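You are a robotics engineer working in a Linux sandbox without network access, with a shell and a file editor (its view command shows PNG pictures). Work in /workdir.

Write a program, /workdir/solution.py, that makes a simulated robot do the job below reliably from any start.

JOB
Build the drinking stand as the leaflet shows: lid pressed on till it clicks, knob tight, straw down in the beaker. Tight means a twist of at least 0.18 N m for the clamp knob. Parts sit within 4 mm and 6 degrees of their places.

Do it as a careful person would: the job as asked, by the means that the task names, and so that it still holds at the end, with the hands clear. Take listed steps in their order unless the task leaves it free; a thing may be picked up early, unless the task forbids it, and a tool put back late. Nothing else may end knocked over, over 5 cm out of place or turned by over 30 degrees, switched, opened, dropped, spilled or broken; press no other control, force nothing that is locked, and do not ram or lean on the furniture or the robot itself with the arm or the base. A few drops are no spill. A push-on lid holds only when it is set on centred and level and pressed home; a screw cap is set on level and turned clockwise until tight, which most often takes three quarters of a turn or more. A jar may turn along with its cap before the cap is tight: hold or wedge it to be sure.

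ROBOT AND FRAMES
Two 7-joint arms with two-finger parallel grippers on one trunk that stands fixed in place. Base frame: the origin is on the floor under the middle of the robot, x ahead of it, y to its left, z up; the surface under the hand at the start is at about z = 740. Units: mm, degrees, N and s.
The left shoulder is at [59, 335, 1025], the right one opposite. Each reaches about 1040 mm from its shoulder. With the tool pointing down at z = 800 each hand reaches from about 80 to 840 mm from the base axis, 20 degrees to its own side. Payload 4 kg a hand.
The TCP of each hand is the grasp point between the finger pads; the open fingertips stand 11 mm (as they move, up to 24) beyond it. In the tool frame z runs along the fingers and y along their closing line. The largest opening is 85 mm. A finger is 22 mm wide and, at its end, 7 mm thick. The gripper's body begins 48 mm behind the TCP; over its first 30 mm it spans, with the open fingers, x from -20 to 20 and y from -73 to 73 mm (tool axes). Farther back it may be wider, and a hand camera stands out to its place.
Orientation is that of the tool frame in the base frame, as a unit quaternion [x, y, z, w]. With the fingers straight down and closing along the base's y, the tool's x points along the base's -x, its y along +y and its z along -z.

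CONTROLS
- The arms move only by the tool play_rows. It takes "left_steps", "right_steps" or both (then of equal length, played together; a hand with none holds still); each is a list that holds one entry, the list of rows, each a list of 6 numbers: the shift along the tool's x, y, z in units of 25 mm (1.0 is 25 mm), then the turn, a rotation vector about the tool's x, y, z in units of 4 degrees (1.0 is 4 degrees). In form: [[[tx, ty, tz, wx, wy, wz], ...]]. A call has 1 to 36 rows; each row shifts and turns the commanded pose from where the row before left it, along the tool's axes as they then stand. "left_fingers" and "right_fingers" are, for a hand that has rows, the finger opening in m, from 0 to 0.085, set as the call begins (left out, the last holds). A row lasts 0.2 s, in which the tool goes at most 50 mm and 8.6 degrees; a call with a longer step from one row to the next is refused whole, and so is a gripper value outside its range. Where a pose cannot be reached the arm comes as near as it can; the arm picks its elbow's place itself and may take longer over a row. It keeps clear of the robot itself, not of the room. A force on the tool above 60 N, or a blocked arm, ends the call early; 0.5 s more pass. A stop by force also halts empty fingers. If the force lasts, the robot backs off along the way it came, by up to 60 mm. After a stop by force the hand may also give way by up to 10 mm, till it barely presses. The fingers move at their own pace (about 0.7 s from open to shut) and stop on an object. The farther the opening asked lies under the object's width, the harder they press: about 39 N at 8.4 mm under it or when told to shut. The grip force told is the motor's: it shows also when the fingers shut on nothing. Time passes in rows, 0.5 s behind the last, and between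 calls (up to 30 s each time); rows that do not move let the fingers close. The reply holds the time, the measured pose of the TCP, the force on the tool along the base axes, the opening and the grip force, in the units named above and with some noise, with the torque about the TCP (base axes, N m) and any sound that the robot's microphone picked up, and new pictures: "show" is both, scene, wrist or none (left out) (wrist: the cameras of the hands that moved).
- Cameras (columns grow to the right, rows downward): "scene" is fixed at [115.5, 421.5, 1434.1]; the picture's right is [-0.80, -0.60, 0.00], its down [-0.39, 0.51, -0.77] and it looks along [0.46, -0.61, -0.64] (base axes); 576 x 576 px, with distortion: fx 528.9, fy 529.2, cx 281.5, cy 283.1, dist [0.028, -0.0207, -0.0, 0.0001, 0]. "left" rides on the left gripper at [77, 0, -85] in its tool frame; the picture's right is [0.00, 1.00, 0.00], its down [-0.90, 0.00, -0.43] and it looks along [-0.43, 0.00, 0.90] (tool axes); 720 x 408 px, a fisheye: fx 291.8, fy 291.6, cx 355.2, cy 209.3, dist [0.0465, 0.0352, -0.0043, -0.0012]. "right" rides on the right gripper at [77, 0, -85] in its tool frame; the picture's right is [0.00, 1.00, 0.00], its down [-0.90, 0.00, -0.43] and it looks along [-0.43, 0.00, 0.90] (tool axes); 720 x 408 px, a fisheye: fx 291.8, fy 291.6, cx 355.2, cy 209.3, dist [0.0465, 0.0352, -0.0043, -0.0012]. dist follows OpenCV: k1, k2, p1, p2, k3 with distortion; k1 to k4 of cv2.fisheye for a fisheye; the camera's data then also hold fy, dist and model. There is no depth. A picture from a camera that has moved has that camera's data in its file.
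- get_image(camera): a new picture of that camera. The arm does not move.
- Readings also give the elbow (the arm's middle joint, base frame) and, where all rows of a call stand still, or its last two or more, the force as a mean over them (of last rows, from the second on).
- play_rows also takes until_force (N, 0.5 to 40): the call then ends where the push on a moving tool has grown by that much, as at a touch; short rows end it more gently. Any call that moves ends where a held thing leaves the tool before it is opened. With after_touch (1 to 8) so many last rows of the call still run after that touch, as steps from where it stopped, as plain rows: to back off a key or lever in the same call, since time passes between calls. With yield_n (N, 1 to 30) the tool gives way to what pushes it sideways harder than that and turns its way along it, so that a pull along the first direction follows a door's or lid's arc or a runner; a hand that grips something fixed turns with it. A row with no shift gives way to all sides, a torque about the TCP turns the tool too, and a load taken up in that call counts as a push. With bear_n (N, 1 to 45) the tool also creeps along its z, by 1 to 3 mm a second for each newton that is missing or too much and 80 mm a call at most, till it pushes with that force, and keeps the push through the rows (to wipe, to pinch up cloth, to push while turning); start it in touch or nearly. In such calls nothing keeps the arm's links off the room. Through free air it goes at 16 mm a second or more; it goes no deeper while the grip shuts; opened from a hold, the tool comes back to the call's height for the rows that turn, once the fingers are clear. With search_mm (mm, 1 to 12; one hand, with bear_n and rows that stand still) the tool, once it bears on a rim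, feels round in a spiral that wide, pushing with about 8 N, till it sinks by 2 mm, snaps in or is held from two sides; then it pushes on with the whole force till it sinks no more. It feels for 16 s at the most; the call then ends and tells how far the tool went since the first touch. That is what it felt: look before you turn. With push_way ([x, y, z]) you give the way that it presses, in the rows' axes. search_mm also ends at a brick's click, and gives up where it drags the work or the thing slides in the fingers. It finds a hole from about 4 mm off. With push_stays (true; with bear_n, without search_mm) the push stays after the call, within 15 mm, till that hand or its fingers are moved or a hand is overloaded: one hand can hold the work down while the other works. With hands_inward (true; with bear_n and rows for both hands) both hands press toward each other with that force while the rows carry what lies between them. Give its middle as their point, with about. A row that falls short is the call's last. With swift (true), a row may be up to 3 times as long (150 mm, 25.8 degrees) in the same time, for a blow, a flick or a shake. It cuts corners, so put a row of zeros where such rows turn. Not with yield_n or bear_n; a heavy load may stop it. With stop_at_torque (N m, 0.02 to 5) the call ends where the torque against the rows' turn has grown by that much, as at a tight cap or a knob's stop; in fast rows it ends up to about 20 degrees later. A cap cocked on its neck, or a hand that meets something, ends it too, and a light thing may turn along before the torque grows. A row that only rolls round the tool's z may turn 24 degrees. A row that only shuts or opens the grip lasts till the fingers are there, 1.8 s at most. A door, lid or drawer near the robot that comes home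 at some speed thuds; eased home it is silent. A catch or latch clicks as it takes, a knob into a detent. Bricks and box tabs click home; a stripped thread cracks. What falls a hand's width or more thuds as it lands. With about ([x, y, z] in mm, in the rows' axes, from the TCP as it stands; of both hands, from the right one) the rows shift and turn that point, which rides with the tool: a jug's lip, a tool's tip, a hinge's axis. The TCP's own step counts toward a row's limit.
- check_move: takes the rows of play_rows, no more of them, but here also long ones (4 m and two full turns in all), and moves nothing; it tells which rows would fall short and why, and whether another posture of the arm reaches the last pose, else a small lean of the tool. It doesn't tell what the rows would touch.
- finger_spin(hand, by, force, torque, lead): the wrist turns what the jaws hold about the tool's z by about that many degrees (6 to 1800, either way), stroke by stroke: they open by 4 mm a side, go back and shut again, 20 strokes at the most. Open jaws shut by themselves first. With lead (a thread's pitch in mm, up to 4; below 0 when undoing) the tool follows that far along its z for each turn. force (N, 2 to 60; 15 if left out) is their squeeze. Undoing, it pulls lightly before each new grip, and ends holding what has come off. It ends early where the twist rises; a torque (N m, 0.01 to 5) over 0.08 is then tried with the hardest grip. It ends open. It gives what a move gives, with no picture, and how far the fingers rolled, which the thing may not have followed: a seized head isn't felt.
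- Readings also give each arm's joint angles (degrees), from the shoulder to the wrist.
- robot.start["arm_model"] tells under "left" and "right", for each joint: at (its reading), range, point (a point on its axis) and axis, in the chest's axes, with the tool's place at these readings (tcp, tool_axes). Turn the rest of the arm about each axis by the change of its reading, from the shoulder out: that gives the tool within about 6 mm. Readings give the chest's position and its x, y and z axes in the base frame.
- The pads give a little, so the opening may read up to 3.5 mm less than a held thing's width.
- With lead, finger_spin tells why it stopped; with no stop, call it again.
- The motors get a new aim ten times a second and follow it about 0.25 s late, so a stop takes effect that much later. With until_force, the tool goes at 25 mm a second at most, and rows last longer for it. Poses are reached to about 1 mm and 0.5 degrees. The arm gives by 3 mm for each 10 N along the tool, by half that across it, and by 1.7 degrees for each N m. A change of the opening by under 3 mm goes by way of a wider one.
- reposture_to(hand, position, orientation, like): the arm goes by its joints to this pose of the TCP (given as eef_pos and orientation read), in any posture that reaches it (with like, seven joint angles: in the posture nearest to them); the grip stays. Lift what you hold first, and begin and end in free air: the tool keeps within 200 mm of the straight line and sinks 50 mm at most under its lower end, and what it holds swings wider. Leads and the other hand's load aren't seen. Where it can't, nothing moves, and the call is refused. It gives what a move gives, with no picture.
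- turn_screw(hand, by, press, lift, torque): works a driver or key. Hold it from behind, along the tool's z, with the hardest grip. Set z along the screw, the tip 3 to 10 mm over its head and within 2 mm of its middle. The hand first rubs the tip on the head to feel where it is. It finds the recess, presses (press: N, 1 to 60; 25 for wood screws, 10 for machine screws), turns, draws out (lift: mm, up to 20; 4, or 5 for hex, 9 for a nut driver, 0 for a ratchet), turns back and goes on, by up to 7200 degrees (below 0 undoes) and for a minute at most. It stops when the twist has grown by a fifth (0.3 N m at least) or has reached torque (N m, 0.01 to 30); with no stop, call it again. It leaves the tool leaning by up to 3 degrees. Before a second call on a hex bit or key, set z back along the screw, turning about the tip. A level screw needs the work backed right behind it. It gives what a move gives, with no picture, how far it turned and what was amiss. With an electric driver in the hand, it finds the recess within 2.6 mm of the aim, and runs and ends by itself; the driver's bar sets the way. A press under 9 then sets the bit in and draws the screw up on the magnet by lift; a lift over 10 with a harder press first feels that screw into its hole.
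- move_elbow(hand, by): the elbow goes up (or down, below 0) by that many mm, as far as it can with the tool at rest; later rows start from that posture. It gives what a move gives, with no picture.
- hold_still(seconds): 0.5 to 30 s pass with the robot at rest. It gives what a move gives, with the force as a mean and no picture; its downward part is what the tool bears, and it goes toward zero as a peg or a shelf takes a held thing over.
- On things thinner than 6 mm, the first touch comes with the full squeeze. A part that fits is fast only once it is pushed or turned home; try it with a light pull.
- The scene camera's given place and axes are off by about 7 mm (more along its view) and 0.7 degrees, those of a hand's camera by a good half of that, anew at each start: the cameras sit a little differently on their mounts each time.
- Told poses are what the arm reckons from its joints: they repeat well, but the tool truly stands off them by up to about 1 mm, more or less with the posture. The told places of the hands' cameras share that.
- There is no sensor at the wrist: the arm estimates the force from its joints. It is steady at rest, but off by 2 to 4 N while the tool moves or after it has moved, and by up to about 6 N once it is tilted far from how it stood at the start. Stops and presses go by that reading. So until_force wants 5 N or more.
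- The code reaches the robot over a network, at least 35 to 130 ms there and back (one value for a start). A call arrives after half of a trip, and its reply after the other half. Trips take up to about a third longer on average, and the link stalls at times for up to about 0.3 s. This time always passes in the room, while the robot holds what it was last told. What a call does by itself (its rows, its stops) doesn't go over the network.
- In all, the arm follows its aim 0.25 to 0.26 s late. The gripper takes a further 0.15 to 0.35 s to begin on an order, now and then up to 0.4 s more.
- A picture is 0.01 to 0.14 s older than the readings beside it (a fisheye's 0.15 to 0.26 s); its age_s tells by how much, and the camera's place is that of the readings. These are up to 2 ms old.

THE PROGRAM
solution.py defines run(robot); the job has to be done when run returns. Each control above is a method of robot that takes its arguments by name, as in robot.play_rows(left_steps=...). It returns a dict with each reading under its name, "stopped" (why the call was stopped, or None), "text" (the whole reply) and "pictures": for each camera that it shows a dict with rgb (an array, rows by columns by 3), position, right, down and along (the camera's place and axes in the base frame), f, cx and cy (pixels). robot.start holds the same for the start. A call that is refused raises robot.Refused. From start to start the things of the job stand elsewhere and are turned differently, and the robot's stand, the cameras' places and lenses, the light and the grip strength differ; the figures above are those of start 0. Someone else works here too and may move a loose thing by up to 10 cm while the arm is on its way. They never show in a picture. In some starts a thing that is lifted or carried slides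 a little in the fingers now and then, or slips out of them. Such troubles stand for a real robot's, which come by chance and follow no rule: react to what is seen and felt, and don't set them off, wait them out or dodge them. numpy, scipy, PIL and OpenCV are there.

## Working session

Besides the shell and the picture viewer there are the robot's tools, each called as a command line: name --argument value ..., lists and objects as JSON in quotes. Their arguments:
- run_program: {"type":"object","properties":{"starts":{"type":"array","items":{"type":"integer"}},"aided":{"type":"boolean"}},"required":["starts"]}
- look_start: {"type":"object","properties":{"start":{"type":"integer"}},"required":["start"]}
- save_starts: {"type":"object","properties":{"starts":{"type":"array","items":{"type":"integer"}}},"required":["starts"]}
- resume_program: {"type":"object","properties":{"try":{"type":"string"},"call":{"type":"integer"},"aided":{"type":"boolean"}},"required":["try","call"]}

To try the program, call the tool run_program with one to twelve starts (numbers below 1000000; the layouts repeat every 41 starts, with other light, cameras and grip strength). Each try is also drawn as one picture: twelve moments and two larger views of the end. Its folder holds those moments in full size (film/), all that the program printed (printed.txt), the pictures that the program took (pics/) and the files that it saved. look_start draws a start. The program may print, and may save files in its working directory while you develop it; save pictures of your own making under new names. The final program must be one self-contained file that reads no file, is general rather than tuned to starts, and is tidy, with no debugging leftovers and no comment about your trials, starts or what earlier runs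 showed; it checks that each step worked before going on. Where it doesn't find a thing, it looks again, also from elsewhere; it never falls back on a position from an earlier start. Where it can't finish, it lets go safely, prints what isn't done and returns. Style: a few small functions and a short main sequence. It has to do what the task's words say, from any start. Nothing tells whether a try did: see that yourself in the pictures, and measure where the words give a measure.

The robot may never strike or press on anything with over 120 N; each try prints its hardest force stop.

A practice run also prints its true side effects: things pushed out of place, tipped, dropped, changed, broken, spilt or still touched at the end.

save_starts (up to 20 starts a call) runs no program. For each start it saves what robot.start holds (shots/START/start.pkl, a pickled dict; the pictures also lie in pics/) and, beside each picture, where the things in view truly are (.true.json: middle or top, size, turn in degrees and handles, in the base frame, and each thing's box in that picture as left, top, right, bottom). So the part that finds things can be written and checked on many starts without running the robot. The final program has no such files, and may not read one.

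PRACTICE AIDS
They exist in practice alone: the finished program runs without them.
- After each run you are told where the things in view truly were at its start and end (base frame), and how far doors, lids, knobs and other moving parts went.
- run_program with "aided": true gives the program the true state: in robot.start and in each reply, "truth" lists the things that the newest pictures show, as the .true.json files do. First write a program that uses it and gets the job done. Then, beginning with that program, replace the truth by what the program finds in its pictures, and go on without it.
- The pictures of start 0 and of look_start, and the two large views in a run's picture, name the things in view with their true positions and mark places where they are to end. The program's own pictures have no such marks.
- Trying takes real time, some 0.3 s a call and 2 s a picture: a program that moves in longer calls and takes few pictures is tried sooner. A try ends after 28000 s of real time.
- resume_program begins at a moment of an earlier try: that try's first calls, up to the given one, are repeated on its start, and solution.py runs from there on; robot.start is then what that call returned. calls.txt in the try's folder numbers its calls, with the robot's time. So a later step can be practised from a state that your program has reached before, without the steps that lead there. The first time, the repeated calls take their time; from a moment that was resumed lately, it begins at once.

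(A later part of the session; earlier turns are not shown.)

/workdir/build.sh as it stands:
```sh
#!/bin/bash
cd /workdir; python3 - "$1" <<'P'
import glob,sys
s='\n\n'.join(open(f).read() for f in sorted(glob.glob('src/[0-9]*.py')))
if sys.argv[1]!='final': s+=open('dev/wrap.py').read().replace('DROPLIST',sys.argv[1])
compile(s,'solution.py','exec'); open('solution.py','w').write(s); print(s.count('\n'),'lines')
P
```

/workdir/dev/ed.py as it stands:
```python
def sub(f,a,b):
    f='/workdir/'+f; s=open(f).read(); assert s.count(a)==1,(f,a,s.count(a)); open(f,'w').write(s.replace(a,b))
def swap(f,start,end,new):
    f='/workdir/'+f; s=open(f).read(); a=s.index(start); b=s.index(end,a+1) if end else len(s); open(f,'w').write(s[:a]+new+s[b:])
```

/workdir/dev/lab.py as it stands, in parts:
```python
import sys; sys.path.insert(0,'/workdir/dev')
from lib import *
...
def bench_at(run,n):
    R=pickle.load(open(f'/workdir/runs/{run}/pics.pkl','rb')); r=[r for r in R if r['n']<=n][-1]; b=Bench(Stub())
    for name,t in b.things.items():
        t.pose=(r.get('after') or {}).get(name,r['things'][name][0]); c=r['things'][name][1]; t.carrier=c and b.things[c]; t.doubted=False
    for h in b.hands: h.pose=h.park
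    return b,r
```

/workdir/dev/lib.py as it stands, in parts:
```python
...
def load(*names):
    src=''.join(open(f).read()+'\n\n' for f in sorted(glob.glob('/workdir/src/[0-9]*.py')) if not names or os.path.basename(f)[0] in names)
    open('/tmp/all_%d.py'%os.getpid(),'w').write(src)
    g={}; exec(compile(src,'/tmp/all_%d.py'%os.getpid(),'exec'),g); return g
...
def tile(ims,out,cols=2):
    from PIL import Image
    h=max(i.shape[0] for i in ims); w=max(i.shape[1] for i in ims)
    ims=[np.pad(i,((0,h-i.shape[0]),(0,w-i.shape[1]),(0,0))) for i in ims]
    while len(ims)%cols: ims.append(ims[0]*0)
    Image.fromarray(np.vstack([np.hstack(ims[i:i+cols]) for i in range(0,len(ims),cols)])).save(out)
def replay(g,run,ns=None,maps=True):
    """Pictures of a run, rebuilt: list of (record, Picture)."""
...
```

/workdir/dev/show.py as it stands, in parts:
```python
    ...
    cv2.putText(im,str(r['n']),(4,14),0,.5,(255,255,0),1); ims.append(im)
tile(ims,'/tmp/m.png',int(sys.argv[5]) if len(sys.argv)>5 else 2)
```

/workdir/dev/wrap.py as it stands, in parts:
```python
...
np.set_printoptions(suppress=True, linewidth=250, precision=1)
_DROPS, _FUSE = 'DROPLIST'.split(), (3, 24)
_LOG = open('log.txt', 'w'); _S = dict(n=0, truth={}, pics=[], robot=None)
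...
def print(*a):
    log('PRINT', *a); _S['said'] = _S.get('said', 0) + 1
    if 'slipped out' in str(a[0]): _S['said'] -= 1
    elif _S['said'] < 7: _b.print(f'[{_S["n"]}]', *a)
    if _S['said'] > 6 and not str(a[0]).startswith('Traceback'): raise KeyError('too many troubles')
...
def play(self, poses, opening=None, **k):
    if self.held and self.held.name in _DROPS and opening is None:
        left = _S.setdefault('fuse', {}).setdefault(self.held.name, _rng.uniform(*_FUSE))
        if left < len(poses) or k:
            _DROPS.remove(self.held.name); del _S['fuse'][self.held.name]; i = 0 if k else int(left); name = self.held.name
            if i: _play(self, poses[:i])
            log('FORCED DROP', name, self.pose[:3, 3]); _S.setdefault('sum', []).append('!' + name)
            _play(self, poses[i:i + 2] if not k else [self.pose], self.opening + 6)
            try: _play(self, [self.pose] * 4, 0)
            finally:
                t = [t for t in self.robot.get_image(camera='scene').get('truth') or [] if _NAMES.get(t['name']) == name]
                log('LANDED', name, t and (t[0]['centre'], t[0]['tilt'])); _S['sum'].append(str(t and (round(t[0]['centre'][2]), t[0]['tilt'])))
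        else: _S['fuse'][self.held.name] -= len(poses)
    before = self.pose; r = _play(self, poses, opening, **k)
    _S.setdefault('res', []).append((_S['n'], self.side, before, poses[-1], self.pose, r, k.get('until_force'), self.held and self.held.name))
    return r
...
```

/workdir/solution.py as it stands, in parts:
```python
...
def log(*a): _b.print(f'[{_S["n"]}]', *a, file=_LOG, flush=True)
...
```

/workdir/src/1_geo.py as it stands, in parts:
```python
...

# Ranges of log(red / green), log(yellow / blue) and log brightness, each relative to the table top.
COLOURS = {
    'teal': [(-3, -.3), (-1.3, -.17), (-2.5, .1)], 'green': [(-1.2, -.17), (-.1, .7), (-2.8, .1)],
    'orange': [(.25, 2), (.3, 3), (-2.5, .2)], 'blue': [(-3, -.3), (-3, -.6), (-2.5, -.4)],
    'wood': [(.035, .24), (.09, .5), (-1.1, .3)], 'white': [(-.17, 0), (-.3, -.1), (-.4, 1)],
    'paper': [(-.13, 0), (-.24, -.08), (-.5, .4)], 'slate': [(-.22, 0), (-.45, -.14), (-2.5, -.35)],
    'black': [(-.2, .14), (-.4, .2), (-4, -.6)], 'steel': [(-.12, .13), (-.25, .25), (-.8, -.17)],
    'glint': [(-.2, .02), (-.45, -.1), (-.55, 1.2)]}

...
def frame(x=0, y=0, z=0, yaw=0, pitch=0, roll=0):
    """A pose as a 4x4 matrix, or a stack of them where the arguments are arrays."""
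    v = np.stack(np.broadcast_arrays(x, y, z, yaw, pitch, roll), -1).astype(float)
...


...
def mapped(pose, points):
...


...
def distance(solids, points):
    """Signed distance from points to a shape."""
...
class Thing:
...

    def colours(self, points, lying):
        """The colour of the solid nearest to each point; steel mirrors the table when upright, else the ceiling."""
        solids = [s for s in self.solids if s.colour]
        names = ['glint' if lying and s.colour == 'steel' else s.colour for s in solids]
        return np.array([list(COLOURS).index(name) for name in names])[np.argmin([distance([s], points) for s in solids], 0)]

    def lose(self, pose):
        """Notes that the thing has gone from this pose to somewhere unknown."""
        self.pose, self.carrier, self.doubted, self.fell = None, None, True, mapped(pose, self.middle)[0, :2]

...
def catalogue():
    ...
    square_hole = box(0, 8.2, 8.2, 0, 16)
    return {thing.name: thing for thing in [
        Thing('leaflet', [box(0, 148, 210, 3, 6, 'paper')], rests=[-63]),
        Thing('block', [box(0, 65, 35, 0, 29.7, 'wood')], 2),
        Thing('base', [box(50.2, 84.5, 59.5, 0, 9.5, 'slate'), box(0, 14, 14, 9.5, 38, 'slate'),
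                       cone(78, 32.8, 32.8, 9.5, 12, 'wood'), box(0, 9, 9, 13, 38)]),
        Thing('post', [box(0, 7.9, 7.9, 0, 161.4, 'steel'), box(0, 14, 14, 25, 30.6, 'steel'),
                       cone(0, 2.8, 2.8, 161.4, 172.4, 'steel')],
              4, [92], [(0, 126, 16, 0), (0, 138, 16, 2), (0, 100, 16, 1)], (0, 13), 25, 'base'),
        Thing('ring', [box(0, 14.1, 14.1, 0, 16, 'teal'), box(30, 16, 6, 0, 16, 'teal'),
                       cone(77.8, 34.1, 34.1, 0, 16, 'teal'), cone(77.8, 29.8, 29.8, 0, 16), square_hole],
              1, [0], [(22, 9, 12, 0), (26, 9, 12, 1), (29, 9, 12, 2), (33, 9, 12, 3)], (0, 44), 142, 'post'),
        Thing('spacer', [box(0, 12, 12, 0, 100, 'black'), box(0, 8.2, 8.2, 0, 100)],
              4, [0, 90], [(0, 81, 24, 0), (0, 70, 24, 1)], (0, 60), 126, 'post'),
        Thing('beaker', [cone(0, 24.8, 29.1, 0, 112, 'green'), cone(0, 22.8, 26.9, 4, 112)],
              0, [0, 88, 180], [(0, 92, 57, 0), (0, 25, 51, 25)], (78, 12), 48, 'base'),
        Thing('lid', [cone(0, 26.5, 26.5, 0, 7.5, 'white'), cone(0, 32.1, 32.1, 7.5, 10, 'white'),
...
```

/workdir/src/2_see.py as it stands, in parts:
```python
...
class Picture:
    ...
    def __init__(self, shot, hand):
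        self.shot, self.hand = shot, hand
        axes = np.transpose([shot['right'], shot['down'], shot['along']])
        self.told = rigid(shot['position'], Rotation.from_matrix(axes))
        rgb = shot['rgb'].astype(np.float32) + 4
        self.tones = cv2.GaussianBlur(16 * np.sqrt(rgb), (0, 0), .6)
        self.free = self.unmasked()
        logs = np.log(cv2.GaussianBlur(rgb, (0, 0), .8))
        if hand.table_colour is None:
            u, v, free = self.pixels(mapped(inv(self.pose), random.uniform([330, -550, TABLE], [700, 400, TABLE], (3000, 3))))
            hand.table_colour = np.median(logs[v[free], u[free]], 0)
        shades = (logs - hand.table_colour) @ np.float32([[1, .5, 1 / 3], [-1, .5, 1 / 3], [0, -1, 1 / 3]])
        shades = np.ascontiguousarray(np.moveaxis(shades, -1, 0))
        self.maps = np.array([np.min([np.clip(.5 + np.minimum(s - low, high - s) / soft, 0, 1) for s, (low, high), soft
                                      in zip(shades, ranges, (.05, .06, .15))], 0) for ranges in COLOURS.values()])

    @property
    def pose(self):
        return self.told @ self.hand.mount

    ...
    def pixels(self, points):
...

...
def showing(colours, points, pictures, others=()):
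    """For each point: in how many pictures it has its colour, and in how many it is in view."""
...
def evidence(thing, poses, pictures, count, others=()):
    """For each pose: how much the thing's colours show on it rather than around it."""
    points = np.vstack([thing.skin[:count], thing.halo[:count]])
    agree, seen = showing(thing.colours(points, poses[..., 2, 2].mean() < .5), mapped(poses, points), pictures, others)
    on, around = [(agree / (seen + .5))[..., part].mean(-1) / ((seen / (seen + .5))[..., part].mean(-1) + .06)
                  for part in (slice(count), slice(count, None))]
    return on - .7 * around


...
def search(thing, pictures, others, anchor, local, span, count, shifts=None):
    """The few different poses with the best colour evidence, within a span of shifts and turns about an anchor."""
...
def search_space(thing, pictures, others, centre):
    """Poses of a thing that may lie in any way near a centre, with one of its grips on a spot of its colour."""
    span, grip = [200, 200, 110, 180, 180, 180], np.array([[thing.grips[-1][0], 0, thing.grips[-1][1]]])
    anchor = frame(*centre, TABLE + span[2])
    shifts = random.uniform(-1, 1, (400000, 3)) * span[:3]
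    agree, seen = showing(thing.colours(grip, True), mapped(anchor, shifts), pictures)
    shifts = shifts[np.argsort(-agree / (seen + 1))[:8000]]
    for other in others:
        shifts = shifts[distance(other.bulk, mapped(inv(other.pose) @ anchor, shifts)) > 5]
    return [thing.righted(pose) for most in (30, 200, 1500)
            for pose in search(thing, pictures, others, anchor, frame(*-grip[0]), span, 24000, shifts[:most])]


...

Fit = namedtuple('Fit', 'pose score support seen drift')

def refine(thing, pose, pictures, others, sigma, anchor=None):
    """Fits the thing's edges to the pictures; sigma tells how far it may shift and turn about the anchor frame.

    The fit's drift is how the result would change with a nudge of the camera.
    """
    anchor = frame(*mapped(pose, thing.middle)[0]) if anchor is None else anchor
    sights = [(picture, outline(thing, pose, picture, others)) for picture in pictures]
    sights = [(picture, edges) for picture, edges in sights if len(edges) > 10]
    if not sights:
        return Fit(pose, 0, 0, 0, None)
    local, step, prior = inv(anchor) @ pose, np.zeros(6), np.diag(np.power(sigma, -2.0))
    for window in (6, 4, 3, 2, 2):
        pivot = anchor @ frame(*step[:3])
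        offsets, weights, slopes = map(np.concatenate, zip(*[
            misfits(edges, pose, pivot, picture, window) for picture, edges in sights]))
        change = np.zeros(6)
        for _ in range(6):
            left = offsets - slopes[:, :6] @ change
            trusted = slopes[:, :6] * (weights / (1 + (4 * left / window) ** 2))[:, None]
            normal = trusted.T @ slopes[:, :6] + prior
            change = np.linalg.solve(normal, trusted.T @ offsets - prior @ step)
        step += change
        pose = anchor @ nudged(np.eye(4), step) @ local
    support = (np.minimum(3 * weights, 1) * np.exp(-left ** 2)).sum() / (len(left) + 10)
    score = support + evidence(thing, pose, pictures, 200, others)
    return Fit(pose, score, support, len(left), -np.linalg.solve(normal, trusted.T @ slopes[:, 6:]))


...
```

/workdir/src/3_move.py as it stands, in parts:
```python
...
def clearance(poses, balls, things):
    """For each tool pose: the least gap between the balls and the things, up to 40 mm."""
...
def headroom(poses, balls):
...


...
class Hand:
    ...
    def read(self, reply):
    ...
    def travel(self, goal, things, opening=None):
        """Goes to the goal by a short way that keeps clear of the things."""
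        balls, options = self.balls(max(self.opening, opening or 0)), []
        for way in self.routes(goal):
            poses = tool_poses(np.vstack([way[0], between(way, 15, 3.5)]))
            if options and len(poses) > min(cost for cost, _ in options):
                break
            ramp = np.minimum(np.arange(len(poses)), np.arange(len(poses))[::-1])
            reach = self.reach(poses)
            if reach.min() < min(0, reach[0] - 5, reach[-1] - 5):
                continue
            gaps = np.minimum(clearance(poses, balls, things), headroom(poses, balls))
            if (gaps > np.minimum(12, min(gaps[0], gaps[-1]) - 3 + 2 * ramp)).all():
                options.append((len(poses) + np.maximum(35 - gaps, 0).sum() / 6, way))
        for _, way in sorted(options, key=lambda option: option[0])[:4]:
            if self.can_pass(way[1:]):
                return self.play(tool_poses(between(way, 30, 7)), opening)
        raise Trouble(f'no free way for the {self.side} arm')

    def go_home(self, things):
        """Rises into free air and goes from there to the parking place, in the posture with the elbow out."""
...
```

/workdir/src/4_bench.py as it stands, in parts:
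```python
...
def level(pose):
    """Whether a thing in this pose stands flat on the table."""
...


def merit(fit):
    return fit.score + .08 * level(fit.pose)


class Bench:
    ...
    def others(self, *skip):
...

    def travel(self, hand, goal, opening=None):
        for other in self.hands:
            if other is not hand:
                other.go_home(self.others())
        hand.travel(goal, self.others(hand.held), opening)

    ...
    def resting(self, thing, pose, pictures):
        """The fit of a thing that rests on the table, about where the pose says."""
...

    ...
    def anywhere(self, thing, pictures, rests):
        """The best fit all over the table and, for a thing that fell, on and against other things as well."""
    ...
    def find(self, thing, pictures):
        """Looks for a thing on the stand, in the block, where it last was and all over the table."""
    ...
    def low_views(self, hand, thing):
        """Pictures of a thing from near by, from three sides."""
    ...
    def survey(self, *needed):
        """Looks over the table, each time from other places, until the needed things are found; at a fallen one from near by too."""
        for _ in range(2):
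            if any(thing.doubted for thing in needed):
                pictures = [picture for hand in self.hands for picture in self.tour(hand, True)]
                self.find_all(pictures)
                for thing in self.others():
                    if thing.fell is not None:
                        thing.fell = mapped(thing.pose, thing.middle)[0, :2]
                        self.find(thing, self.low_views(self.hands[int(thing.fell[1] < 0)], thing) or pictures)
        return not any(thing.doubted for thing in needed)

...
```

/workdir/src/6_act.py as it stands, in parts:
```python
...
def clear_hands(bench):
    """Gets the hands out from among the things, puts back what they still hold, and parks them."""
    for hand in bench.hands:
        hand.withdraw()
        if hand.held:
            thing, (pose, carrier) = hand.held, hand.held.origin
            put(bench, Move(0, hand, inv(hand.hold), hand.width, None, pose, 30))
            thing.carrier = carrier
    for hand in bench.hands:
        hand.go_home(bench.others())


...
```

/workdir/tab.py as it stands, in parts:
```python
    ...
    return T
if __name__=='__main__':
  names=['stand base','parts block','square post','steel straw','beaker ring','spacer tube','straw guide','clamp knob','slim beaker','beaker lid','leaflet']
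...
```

View /tmp/m1.png

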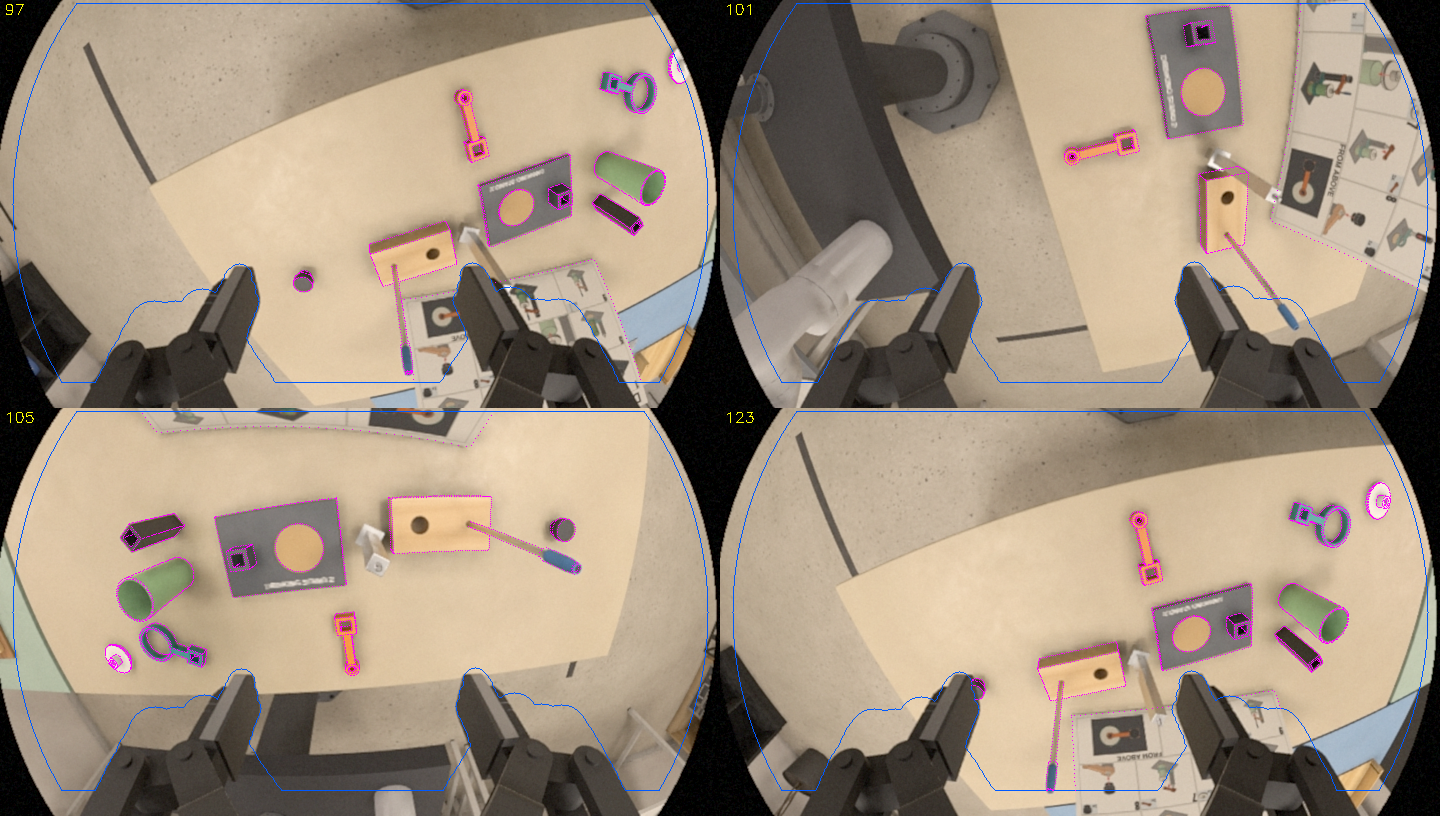

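View /tmp/m2.png

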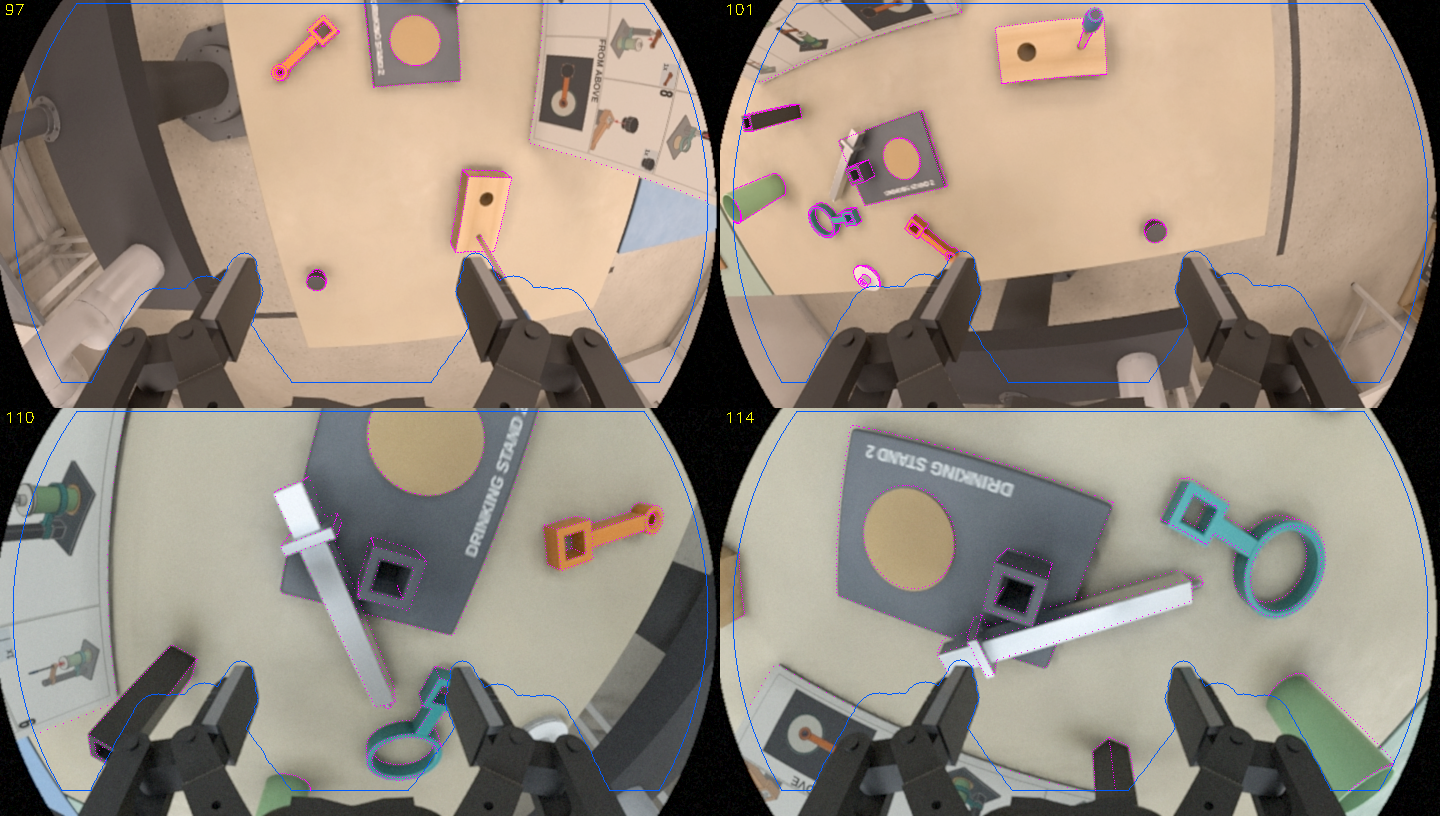

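```bash
cd /workdir; dev/L 021_start11 128 500 'at (left|right)|check|find (leaflet|block|base|lid|guide|knob|straw)|reposture|see (base|post [0-9].*ERR \[.*tilt0)' 175 | grep -vE "see (ring|spacer|post) (held )?1\.[1-9]" | head -70
```

```text
[131] PLAN post right cost 98 onto None take [ 459.3 -2.5 782. -152.3 3.2 1.3] put [ 409.8 -308.4 776.2 -40.3 -2. 0. ]
[146] see post held 1.03/0.54 1.18/0.68 1.01/0.53 0.97/0.52 0.88/0.41 n121 ERR [ 0.5 0.8 -1.7] yaw -20.4 tilt89 slid 4.5
[151] play_rows right [ 408.6 -308.1 771.5] op 16.0 F [-0.5, -0.3, 1.2] TOUCH []
[151] lower post -1.4
[183] find post None [ 486.6 -373.7 754. ] [-0.8 0.7 -0. ] 0.42/0.32 0.26/0.16 0.17/0.14 1.20/0.68 1.10/0.58 n372
[183] find ring None [ 374.6 -123.1 740. ] [0. 0. 1.] 1.49/0.79 n941
[183] find spacer None [543.9 73.7 740. ] [-0. -0. 1.] 1.34/0.68 n868
[183] find beaker None [355.7 60.8 740. ] [-0. -0. 1.] 1.13/0.53 n366
[195] find post None [ 486.6 -374.2 754.6] [-0.8 0.7 -0. ] 0.66/0.53 0.22/0.02 0.16/0.06 1.36/0.70 1.30/0.69 n123
[196] PLAN post left cost 48 onto base take [ 378.5 -281.2 766.6 -40.2 -42.8 -0.7] put [511. -20.2 894.9 89.9 50. -0. ]
[214] see post held 1.01/0.61 1.01/0.62 1.00/0.61 0.95/0.49 0.98/0.51 n105 ERR [ 0.7 -1. -4. ] yaw 0.9 slid 0.5
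[217] see post held 1.03/0.61 1.05/0.63 1.04/0.61 1.02/0.59 0.98/0.52 n100 ERR [ 0.5 -1.3 -3.6] yaw 0.9 slid 0.7
[219] play_rows left [510.8 -20.1 915.7] op 16.0 F [-0.7, -1.3, -0.3] TOUCH []
[219] lower post 21.7
[222] see post held 0.98/0.55 1.11/0.68 1.09/0.65 0.99/0.52 0.99/0.53 n101 ERR [-0.1 0.4 -3. ] yaw 1.2 slid 2.4
[224] play_rows left [510. -20.9 890.3] op 16.0 F [-1.7, -2.3, -0.7] TOUCH []
[224] lower post -2.7
[228] seated post True 1.13/0.73 n164 ERR [0.4 0.1 0.2] yaw 1.0 rel [ 0.5 0.1 -0. -0. 0. -0.2]
[232] PLAN ring left cost 50 onto None take [ 357. -146.1 767.7 232.6 -0. -0. ] put [ 336.7 -258.3 767.7 90.9 0. 0. ]
[245] FORCED DROP ring [ 346.9 -207.4 812.2]
[246] play_rows left [ 343.4 -218.1 812.6] op 18.0 F [0.1, -0.7, -0.6] ['heard: thud']
[247] LANDED ring ([329.0, -207.0, 748.0], 0)
[247] PRINT Trouble: the ring slipped out.
[275] find ring None [ 370.7 -233.2 740. ] [ 0. -0. 1.] 0.24/0.24 1.41/0.68 0.70/0.34 0.80/0.44 1.41/0.68 n1306
[275] find spacer None [543.7 73.5 740. ] [-0. 0. 1.] 1.31/0.67 n828
[275] find beaker None [355.8 61.4 740. ] [-0. -0. 1.] 1.16/0.59 n308
[287] find ring None [ 399.7 -290.4 740. ] [-0. 0. 1.] 0.13/0.13 0.26/0.10 1.41/0.68 0.76/0.39 0.76/0.39 n103
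[288] PLAN ring right cost 52 onto None take [ 375.4 -274. 767.5 -33.8 -0.6 -0.4] put [ 349.1 -207.7 767.7 -104.8 0. 0. ]
[303] see ring held 1.04/0.42 1.04/0.41 1.02/0.41 0.98/0.44 0.64/0.25 n228 ERR [ 0.9 0.5 -0.2] yaw 0.3 tilt1 slid 3.2
[308] play_rows right [ 348.6 -207.2 767.2] op 12.0 F [1.0, -0.8, 0.8] TOUCH []
[308] lower ring -0.7
[316] PLAN ring right cost 35 onto post take [ 351.4 -199.4 767.8 -104.3 -30. 0. ] put [ 511.1 -76.4 811.8 -270.8 -30. 0. ]
[336] play_rows right [509.3 -77.6 811.8] op 12.0 F [0.7, -0.5, 0.9] TOUCH []
[336] lower ring 0.1
[340] seated ring True 1.44/0.74 n300 ERR [ 0.5 -0.1 2. ] yaw -0.5 tilt3 rel [ 0.1 -0.5 0. -0. 0. -0.3]
[344] PLAN spacer left cost 7 onto post take [543.7 73.5 830.3 93.8 0. -0. ] put [510. -40.4 890.3 89.6 0. 0. ]
[357] FORCED DROP spacer [537.1 73.5 898.5]
[358] play_rows left [518.7 62.9 939.9] op 30.4 F [-0.8, 0.2, -1.3] ['heard: thud']
[359] LANDED spacer ([521.0, 64.0, 790.0], 0)
[359] PRINT Trouble: the spacer slipped out.
[387] find spacer None [ 214.2 -571.7 752.3] [ 0.5 0.9 -0. ] 0.30/0.32 1.29/0.66 0.81/0.54 0.87/0.53 1.10/0.65 n578
[387] find beaker None [355.2 61.5 740. ] [-0. -0. 1.] 1.17/0.57 n502
[399] find spacer None [ 611.3 -268.7 740. ] [ 0. -0. 1.] 0.00/0.00 0.12/0.11 0.00/0.00 0.69/0.38 0.00/0.00 n0
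[400] PLAN spacer right cost 11 onto post take [ 612.7 -267.9 830.2 -150.7 -10. -0. ] put [510.8 -37.7 890.2 -90.5 -10. -0. ]
[404] see spacer 0.10/0.10 0.07/0.07 0.05/0.05 0.04/0.04 0.06/0.06 n167 ERR [ 90.3 -332.7 0. ] yaw 25.3 
[404] PRINT Trouble: the spacer is not where it was.
[432] find spacer None [522. 64.7 740. ] [0. 0. 1.] 0.18/0.33 0.07/0.08 1.33/0.68 1.00/0.40 1.34/0.69 n477
[432] find beaker None [355.9 61.6 740. ] [-0. -0. 1.] 1.23/0.65 n860
[445] find spacer None [521.6 64.5 740. ] [ 0. -0. 1.] 0.27/0.23 1.54/0.83 1.57/0.84 1.01/0.36 1.50/0.79 n486
[447] PLAN spacer left cost 7 onto post take [521.6 64.5 830.3 184.8 -0. -0. ] put [510.4 -39.3 890.3 89.6 0. 0. ]
[462] see post 0.45/0.55 n113 ERR [0.4 0.2 0.2] yaw 0.1 
[465] see post 0.42/0.59 n84 ERR [0.7 0.6 0.2] yaw -0.0 
[467] play_rows left [510.7 -39.4 890.7] op 24.4 F [0.2, -1.2, 0.3] TOUCH []
[467] lower spacer 0.1
[471] seated spacer True 1.41/0.76 n127 ERR [ 0.3 0.2 -0. ] yaw -0.1 rel [ 0.1 -0.6 0. -0. 0. -0.3]
[475] PLAN beaker right cost 9 onto base take [355.9 61.6 841.8 -90.6 0. 0. ] put [ 511.1 -117.7 853.8 -119.8 -0. 0. ]
[479] see beaker 1.34/0.75 n244 ERR [1.4 0.6 0. ] 
[483] see beaker 1.39/0.77 n245 ERR [0.9 0.7 0. ] 
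[488] FORCED DROP beaker [368. 36.4 931.3]
[489] play_rows right [388.7 -15.1 947. ] op 63.6 F [-0.3, 0.2, -0.7] ['heard: thud']
[490] play_rows right [388.7 -15.1 946.8] op 0.0 F [-0.2, 0.3, -0.8] ['heard: thud, thud']
[490] LANDED beaker ([243.0, -95.0, 62.0], 101)
[490] PRINT Trouble: the beaker slipped out.
```

```bash
cd /workdir; cat > dev/fallen.py <<'EOF'
import sys; sys.path.insert(0,"/workdir/dev")
from lab import *
import re
np.set_printoptions(precision=1)
def cases(run):
    """(n of the drop, name, fell, truth centre, tilt, [picture numbers of each later survey])"""
    L=open(f'/workdir/runs/{run}/log.txt').read().split('\n'); R=pickle.load(open(f'/workdir/runs/{run}/pics.pkl','rb')); out=[]
    for i,l in enumerate(L):
        m=re.match(r'\[(\d+)\] LANDED (\w+) \((\[.*\]), (\d+)\)',l)
        if not m: continue
        n,name=int(m[1]),m[2]; fell=[float(v) for v in re.search(r'\[([^\]]*)\]$',[x for x in L[:i] if 'FORCED' in x][-1])[1].split()]
        ends=[]
        for x in L[i:]:
            if 'PLAN' in x: break
            if 'find leaflet' in x: ends.append(int(re.match(r'\[(\d+)',x)[1]))
        sets=[[r['n'] for r in R if n<r['n']<=e and r['pose'][2,3]>1040][-6:] for e in ends]
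        out.append((n,name,fell,eval(m[3]),int(m[4]),sets))
    return out
if __name__=='__main__':
  for run in sys.argv[2:]:
    for n,name,fell,centre,tilt,sets in cases(run):
        if centre[2]<700: continue
        s=''
        for ns in sets[:int(sys.argv[1])]:
            b,_=bench_at(run,n); t=b.things[name]; t.lose(frame(*fell)@frame(*-t.middle)); P=[p for r,p in replay(g,run,ns)]; t0=time.time()
            f=b.anywhere(t,P,t.rests); e=norm(mapped(f.pose,t.middle)[0]-centre); tl=np.degrees(np.arccos(f.pose[2,2]))
            s+=f' | {"ok " if e<6 and abs(tl-tilt)<10 else "BAD"} {e:.0f}mm {tl:.0f}d m{merit(f):.2f} s{f.support:.2f}'
        print(run,name,centre,tilt,s,f'{time.time()-t0:.0f}s',flush=True)
EOF
cat > /tmp/e.py <<'EOF'
import sys; sys.path.insert(0,'/workdir/dev')
from ed import *
G,S,M,B,P,A='src/1_geo.py','src/2_see.py','src/3_move.py','src/4_bench.py','src/5_plan.py','src/6_act.py'
sub(G,"4, [92], [","4, [92, 0], [")
sub(S,"Fit = namedtuple('Fit', 'pose score support seen drift')","Fit = namedtuple('Fit', 'pose score support seen views drift')")
sub(S,"return Fit(pose, 0, 0, 0, None)","return Fit(pose, 0, 0, 0, 0, None)")
sub(S,"    return Fit(pose, score, support, len(left), -np","    views = sum(showing(0, mapped(pose, thing.skin), [picture])[1].mean() > .6 for picture, _ in sights)\n    return Fit(pose, score, support, len(left), views, -np")
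sub(B,"""def merit(fit):
    return fit.score + .08 * level(fit.pose)
""","""def merit(fit):
    \"\"\"A fit's score, with more for standing flat on the table; any other pose needs two views to tell its depth.\"\"\"
    return fit.score + (.08 if level(fit.pose) else -.4 * (fit.views < 2))
""")
EOF
python3 /tmp/e.py; python3 dev/fallen.py 4 021_start9 021_start10 021_start11 021_start12
```

```text
021_start9 post [667.0, -313.0, 826.0] 0  | BAD 199mm 88d m0.85 s0.44 | BAD 234mm 90d m0.87 s0.48 | BAD 174mm 92d m0.87 s0.46 | BAD 151mm 95d m0.77 s0.39 8s
021_start10 post [541.0, -115.0, 836.0] 0  | BAD 139mm 96d m0.94 s0.35 | BAD 137mm 93d m0.93 s0.35 | BAD 138mm 87d m0.86 s0.33 | BAD 10mm 8d m0.79 s0.44 8s
021_start11 post [448.0, -9.0, 758.0] 87  | ok  1mm 87d m1.25 s0.76 8s
021_start11 ring [329.0, -207.0, 748.0] 0  | ok  1mm 0d m1.46 s0.68 4s
021_start11 spacer [521.0, 64.0, 790.0] 0  | BAD 624mm 0d m1.46 s0.75 8s
021_start12 post [622.0, 97.0, 758.0] 97  | ok  1mm 97d m1.23 s0.74 8s
```

```bash
cd /workdir; cat > /tmp/s.py <<'EOF'
import sys; sys.path.insert(0,"/workdir/dev")
from fallen import *
import cv2
ims=[]
for run,c,yaw,z in (('021_start9',(667,-313),-122,740),('021_start10',(541,-115),-88,750)):
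    n,name,fell,centre,tilt,sets=cases(run)[0]; b,_=bench_at(run,n); t=b.things['post']; t.pose=None
    for ns in sets[:3]:
        P=[p for r,p in replay(g,run,ns)]; T=frame(*c,z,yaw); f=b.resting(t,T,P); print(run,f[1:5],evidence(t,T[None],P,70))
    for p in P:
        u,v,free=p.pixels(mapped(inv(p.pose)@T,t.middle))
        if not free[0]: continue
        sl=np.s_[max(v[0]-70,0):v[0]+70,max(u[0]-70,0):u[0]+70]; K=list(COLOURS)
        m=np.stack([p.maps[K.index('steel')],p.maps[K.index('glint')],0*p.maps[0]],-1)*255
        ims.append(cv2.resize(np.vstack([p.shot['rgb'][sl],m[sl].astype(np.uint8)]),None,fx=1.5,fy=1.5))
tile(ims,'/tmp/m.png',len(ims))
EOF
python3 /tmp/s.py
```

```text
021_start9 (np.float64(0.9306040911262972), np.float64(0.6762818237168794), 834, np.int64(4)) [0.3]
021_start9 (np.float64(0.8250945146787168), np.float64(0.6696622198730353), 752, np.int64(4)) [0.2]
021_start9 (np.float64(0.8532028343719115), np.float64(0.665126062597925), 828, np.int64(4)) [0.2]
021_start10 (np.float64(0.7975240446307224), np.float64(0.5664205202500359), 932, np.int64(4)) [0.3]
021_start10 (np.float64(0.9354199018177484), np.float64(0.6110090002108786), 995, np.int64(5)) [0.4]
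021_start10 (np.float64(0.923693636743229), np.float64(0.6509567970261493), 773, np.int64(3)) [0.3]
```

View /tmp/m.png

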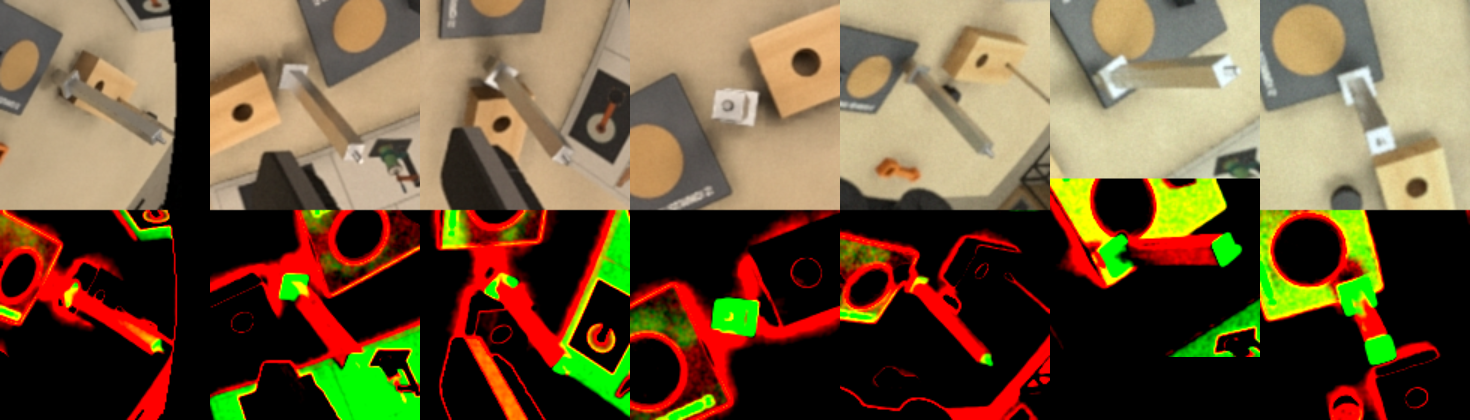

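```bash
cd /workdir; cat > /tmp/e.py <<'EOF'
import sys; sys.path.insert(0,'/workdir/dev')
from ed import *
G,S,M,B,P,A='src/1_geo.py','src/2_see.py','src/3_move.py','src/4_bench.py','src/5_plan.py','src/6_act.py'
swap(G,"    def colours(","    def lose(",'''    def colours(self, points):
        """The colour of the solid nearest to each point."""
        solids = [s for s in self.solids if s.colour]
        return np.array([list(COLOURS).index(s.colour) for s in solids])[np.argmin([distance([s], points) for s in solids], 0)]

''')
sub(G,"'glint': [(-.2, .02), (-.45, -.1), (-.55, 1.2)]}","'glint': [(-.2, .02), (-.45, -.1), (-.3, 1.2)]}")
sub(G,"each relative to the table top.\n","each relative to the table top.\n# Steel mirrors the table or, as a glint, the ceiling.\n")
sub(S,"for ranges in COLOURS.values()])\n","for ranges in COLOURS.values()])\n        self.maps[-2] = self.maps[-2:].max(0)\n")
sub(S,"thing.colours(points, poses[..., 2, 2].mean() < .5)","thing.colours(points)")
sub(S,"thing.colours(grip, True)","thing.colours(grip)")
sub(B,'''    """A fit's score, with more for standing flat on the table; any other pose needs two views to tell its depth."""
    return fit.score + (.08 if level(fit.pose) else -.4 * (fit.views < 2))
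''','''    """A fit's score, with more for standing flat on the table and less where no second view bears it out."""
    return fit.score + (.08 - .2 * (fit.views < 2) if level(fit.pose) else -.4 * (fit.views < 2))
''')
EOF
python3 /tmp/e.py; python3 dev/fallen.py 4 021_start9 021_start10 021_start11 021_start12; python3 /tmp/s.py
```

```text
021_start9 post [667.0, -313.0, 826.0] 0  | ok  1mm 0d m1.21 s0.68 | ok  1mm 0d m1.22 s0.67 | ok  1mm 0d m1.23 s0.66 | ok  1mm 0d m1.28 s0.70 6s
021_start10 post [541.0, -115.0, 836.0] 0  | ok  1mm 0d m1.11 s0.57 | ok  0mm 0d m1.15 s0.62 | ok  0mm 0d m1.20 s0.65 | ok  0mm 0d m1.18 s0.67 7s
021_start11 post [448.0, -9.0, 758.0] 87  | ok  1mm 87d m1.18 s0.76 7s
021_start11 ring [329.0, -207.0, 748.0] 0  | ok  1mm 0d m1.46 s0.68 4s
021_start11 spacer [521.0, 64.0, 790.0] 0  | ok  1mm 0d m1.44 s0.71 7s
021_start12 post [622.0, 97.0, 758.0] 97  | ok  1mm 97d m1.17 s0.72 8s
021_start9 (np.float64(1.1359761274020292), np.float64(0.6762818237168794), 834, np.int64(4)) [0.5]
021_start9 (np.float64(1.136339287795449), np.float64(0.6696622198730353), 752, np.int64(4)) [0.5]
021_start9 (np.float64(1.142352381238135), np.float64(0.665126062597925), 828, np.int64(4)) [0.5]
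021_start10 (np.float64(1.0999715237855396), np.float64(0.5664205202500359), 932, np.int64(4)) [0.5]
021_start10 (np.float64(1.1574136294647674), np.float64(0.6110090002108786), 995, np.int64(5)) [0.5]
021_start10 (np.float64(1.2085723999091234), np.float64(0.6509567970261493), 773, np.int64(3)) [0.5]
```

```bash
cd /workdir; cat > /tmp/e.py <<'EOF'
import sys; sys.path.insert(0,'/workdir/dev')
from ed import *
G,S,M,B,P,A='src/1_geo.py','src/2_see.py','src/3_move.py','src/4_bench.py','src/5_plan.py','src/6_act.py'
sub(B,"self.find(thing, self.low_views(self.hands[int(thing.fell[1] < 0)], thing) or pictures)","self.find(thing, pictures + self.low_views(self.hands[int(thing.fell[1] < 0)], thing))\n                self.park()")
sub(B,"""    def travel(self, hand, goal, opening=None):
        for other in self.hands:
            if other is not hand:
                other.go_home(self.others())
""","""    def park(self, busy=None):
        for hand in self.hands:
            if hand is not busy:
                hand.go_home(self.others())

    def travel(self, hand, goal, opening=None):
        self.park(hand)
""")
sub(A,"""    for hand in bench.hands:
        hand.go_home(bench.others())
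""","""    bench.park()
""")
sub(M,"""            gaps = np.minimum(clearance(poses, balls, things), headroom(poses, balls))
            if (gaps > np.minimum(12, min(gaps[0], gaps[-1]) - 3 + 2 * ramp)).all():
                options.append((len(poses) + np.maximum(35 - gaps, 0).sum() / 6, way))
""","""            heights = headroom(poses, balls)
            gaps = np.minimum(clearance(poses, balls, things), heights)
            if (gaps > np.minimum(12, min(gaps[0], gaps[-1]) - 3 + 2 * ramp)).all():
                lofty = (heights - heights.min()).sum() / 100 if self.held else 0
                options.append((len(poses) + np.maximum(35 - gaps, 0).sum() / 6 + lofty, way))
""")
sub(M,"that keeps clear of the things.","that keeps clear of the things, and a low one when it carries something.")
W='dev/wrap.py'
sub(W,"_DROPS, _FUSE = 'DROPLIST'.split(), (3, 24)","_DROPS, _FUSE = 'DROPLIST'.split(), (3, 20)")
sub(W,"self.opening + 6)","self.opening + 12)")
EOF
python3 /tmp/e.py; ./build.sh "beaker lid guide knob straw"
```

```text
1224 lines
```

run_program --starts '[13,14,15,16]' --aided true

```text
start 13: the program ran to its end; ended at 1969 s after 973 calls; force stops 0; side effects: none; picture: runs/022_start13/film.png
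truly, at the start (base frame, mm): square post middle [731.0, -228.0, 831.0], turned -95.0 degrees; beaker ring middle [578.0, 315.0, 748.0], turned -35.0 degrees; spacer tube middle [596.0, 57.0, 790.0], turned -52.0 degrees; slim beaker middle [429.0, 145.0, 796.0], turned 117.0 degrees; straw guide middle [460.0, -522.0, 748.0], turned -9.0 degrees; steel straw middle [724.0, -295.0, 857.0], turned -95.0 degrees; beaker lid middle [593.0, 161.0, 752.0], turned -159.0 degrees; clamp knob middle [557.0, -539.0, 752.0], turned -131.0 degrees; stand base middle [610.0, -90.0, 759.0], turned -90.0 degrees; parts block middle [728.0, -257.0, 755.0], turned -95.0 degrees; leaflet middle [912.0, -16.0, 873.0], turned -96.0 degrees
truly, at the end (base frame, mm): square post middle [610.0, -40.0, 839.0], turned 0.0 degrees; beaker ring middle [611.0, -90.0, 792.0], turned -89.0 degrees; spacer tube middle [610.0, -40.0, 850.0], turned 0.0 degrees; slim beaker middle [611.0, -118.0, 808.0], turned -66.0 degrees; straw guide middle [610.0, -78.0, 908.0], turned -91.0 degrees; steel straw middle [739.0, -2.0, 745.0], turned 162.0 degrees; beaker lid middle [611.0, -118.0, 870.0], turned 172.0 degrees; clamp knob middle [610.0, -41.0, 928.0], turned -10.0 degrees
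[576] Trouble: the knob is not to be seen.
[639] Trouble: the fingers missed the knob.
[965] Trouble: the straw is not where it was.
[968] Trouble: no way to bring the straw to the stand.
[968] Trouble: no way to bring the straw to the stand.
[968] Trouble: no way to bring the straw to the stand.
KeyError('too many troubles')
po20.0 po20.9 po-1.4 ri-0.2 ri133.8 ri133.7 ri132.6 ri2.2 sp2.7 !beaker (766, 88) be-0.2 !lid (752, 0) li3.5 !guide (748, 0) gu2.0 !knob (752, 180) kn0.2 kn-0.1 kn1.6 !straw (761, 99) | cpu 355

start 14: the program ran to its end; ended at 1409 s after 731 calls; force stops 0; side effects: none; picture: runs/022_start14/film.png
truly, at the start (base frame, mm): square post middle [665.0, -393.0, 831.0], turned -55.0 degrees; beaker ring middle [429.0, 138.0, 748.0], turned -168.0 degrees; spacer tube middle [562.0, 57.0, 790.0], turned -75.0 degrees; slim beaker middle [547.0, 293.0, 796.0], turned 72.0 degrees; straw guide middle [558.0, -333.0, 748.0], turned 115.0 degrees; steel straw middle [704.0, -450.0, 857.0], turned -55.0 degrees; beaker lid middle [704.0, 43.0, 752.0], turned 39.0 degrees; clamp knob middle [362.0, -288.0, 752.0], turned -4.0 degrees; parts block middle [683.0, -418.0, 755.0], turned -55.0 degrees; stand base middle [560.0, -140.0, 759.0], turned -90.0 degrees
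truly, at the end (base frame, mm): square post middle [560.0, -90.0, 839.0], turned 90.0 degrees; beaker ring middle [562.0, -139.0, 792.0], turned -88.0 degrees; spacer tube middle [560.0, -90.0, 850.0], turned 0.0 degrees; slim beaker middle [561.0, -169.0, 808.0], turned -17.0 degrees; straw guide middle [560.0, -127.0, 908.0], turned -90.0 degrees; steel straw middle [560.0, -169.0, 869.0], turned -64.0 degrees; beaker lid middle [561.0, -169.0, 870.0], turned -22.0 degrees; clamp knob middle [560.0, -90.0, 928.0], turned 64.0 degrees; tomato pizza slice middle [470.0, 720.0, 763.0], turned -87.0 degrees
[683] Trouble: the straw is not in its place.
po0.1 ri2.9 sp0.4 !beaker (767, 88) be1.0 !lid (752, 0) li2.9 !guide (748, 0) gu2.7 !knob (757, 90) kn1.2 kn2.0 !straw (856, 4) st0.7 | cpu 190

start 15: the program ran to its end; ended at 1546 s after 758 calls; force stops 0; side effects: none; picture: runs/022_start15/film.png
truly, at the start (base frame, mm): square post middle [478.0, -220.0, 831.0], turned -87.0 degrees; beaker ring middle [468.0, 239.0, 748.0], turned -60.0 degrees; spacer tube middle [642.0, 178.0, 790.0], turned -120.0 degrees; slim beaker middle [689.0, 92.0, 796.0], turned 70.0 degrees; straw guide middle [354.0, 153.0, 748.0], turned 85.0 degrees; steel straw middle [481.0, -288.0, 857.0], turned -87.0 degrees; beaker lid middle [579.0, 421.0, 752.0], turned 7.0 degrees; clamp knob middle [513.0, -414.0, 752.0], turned 148.0 degrees; parts block middle [479.0, -250.0, 755.0], turned -87.0 degrees; stand base middle [560.0, 10.0, 759.0], turned -90.0 degrees
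truly, at the end (base frame, mm): square post middle [560.0, 60.0, 839.0], turned -90.0 degrees; beaker ring middle [561.0, 11.0, 792.0], turned -88.0 degrees; spacer tube middle [560.0, 60.0, 850.0], turned -180.0 degrees; slim beaker middle [560.0, -19.0, 808.0], turned 48.0 degrees; straw guide middle [560.0, 23.0, 908.0], turned -90.0 degrees; steel straw middle [561.0, -18.0, 868.0], turned -86.0 degrees; beaker lid middle [560.0, -19.0, 870.0], turned -40.0 degrees; clamp knob middle [560.0, 60.0, 928.0], turned -59.0 degrees; parts block middle [479.0, -250.0, 755.0], turned -87.0 degrees
[412] Trouble: the guide is not where it was.
[678] Trouble: the straw is not where it was.
po0.6 ri-1.0 sp-0.1 !beaker (808, 0) !lid (752, 0) li1.6 !guide (748, 0) gu12.2 gu-2.1 !knob (757, 90) kn-2.6 kn0.1 !straw (868, 2) | cpu 231

start 16: the program ran to its end; ended at 962 s after 527 calls; force stops 0; side effects: none; picture: runs/022_start16/film.png
truly, at the start (base frame, mm): square post middle [707.0, -451.0, 831.0], turned -106.0 degrees; beaker ring middle [481.0, -18.0, 748.0], turned -85.0 degrees; spacer tube middle [700.0, 34.0, 790.0], turned -69.0 degrees; slim beaker middle [762.0, -48.0, 796.0], turned -143.0 degrees; straw guide middle [541.0, -470.0, 748.0], turned -126.0 degrees; steel straw middle [686.0, -516.0, 857.0], turned -106.0 degrees; beaker lid middle [675.0, 177.0, 752.0], turned -19.0 degrees; clamp knob middle [576.0, -570.0, 752.0], turned -37.0 degrees; parts block middle [698.0, -480.0, 755.0], turned -106.0 degrees; stand base middle [610.0, -190.0, 759.0], turned -90.0 degrees
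truly, at the end (base frame, mm): square post middle [610.0, -140.0, 839.0], turned 179.0 degrees; beaker ring middle [610.0, -189.0, 791.0], turned -91.0 degrees; spacer tube middle [610.0, -140.0, 851.0], turned -91.0 degrees; slim beaker middle [65.0, -309.0, 27.0], turned 179.0 degrees; straw guide middle [541.0, -470.0, 748.0], turned -126.0 degrees; steel straw middle [686.0, -516.0, 857.0], turned -106.0 degrees; beaker lid middle [675.0, 177.0, 752.0], turned -19.0 degrees; clamp knob middle [576.0, -570.0, 752.0], turned -37.0 degrees; tomato pizza slice middle [520.0, 670.0, 763.0], turned -87.0 degrees
[214] Trouble: the beaker is not to be seen.
[266] Trouble: the beaker is not to be seen.
[318] Trouble: the beaker is not to be seen.
[370] Trouble: the beaker is not to be seen.
[422] Trouble: the beaker is not to be seen.
[474] Trouble: the beaker is not to be seen.
KeyError('too many troubles')
po-0.4 ri0.8 sp3.9 !beaker (27, 88) | cpu 144
```

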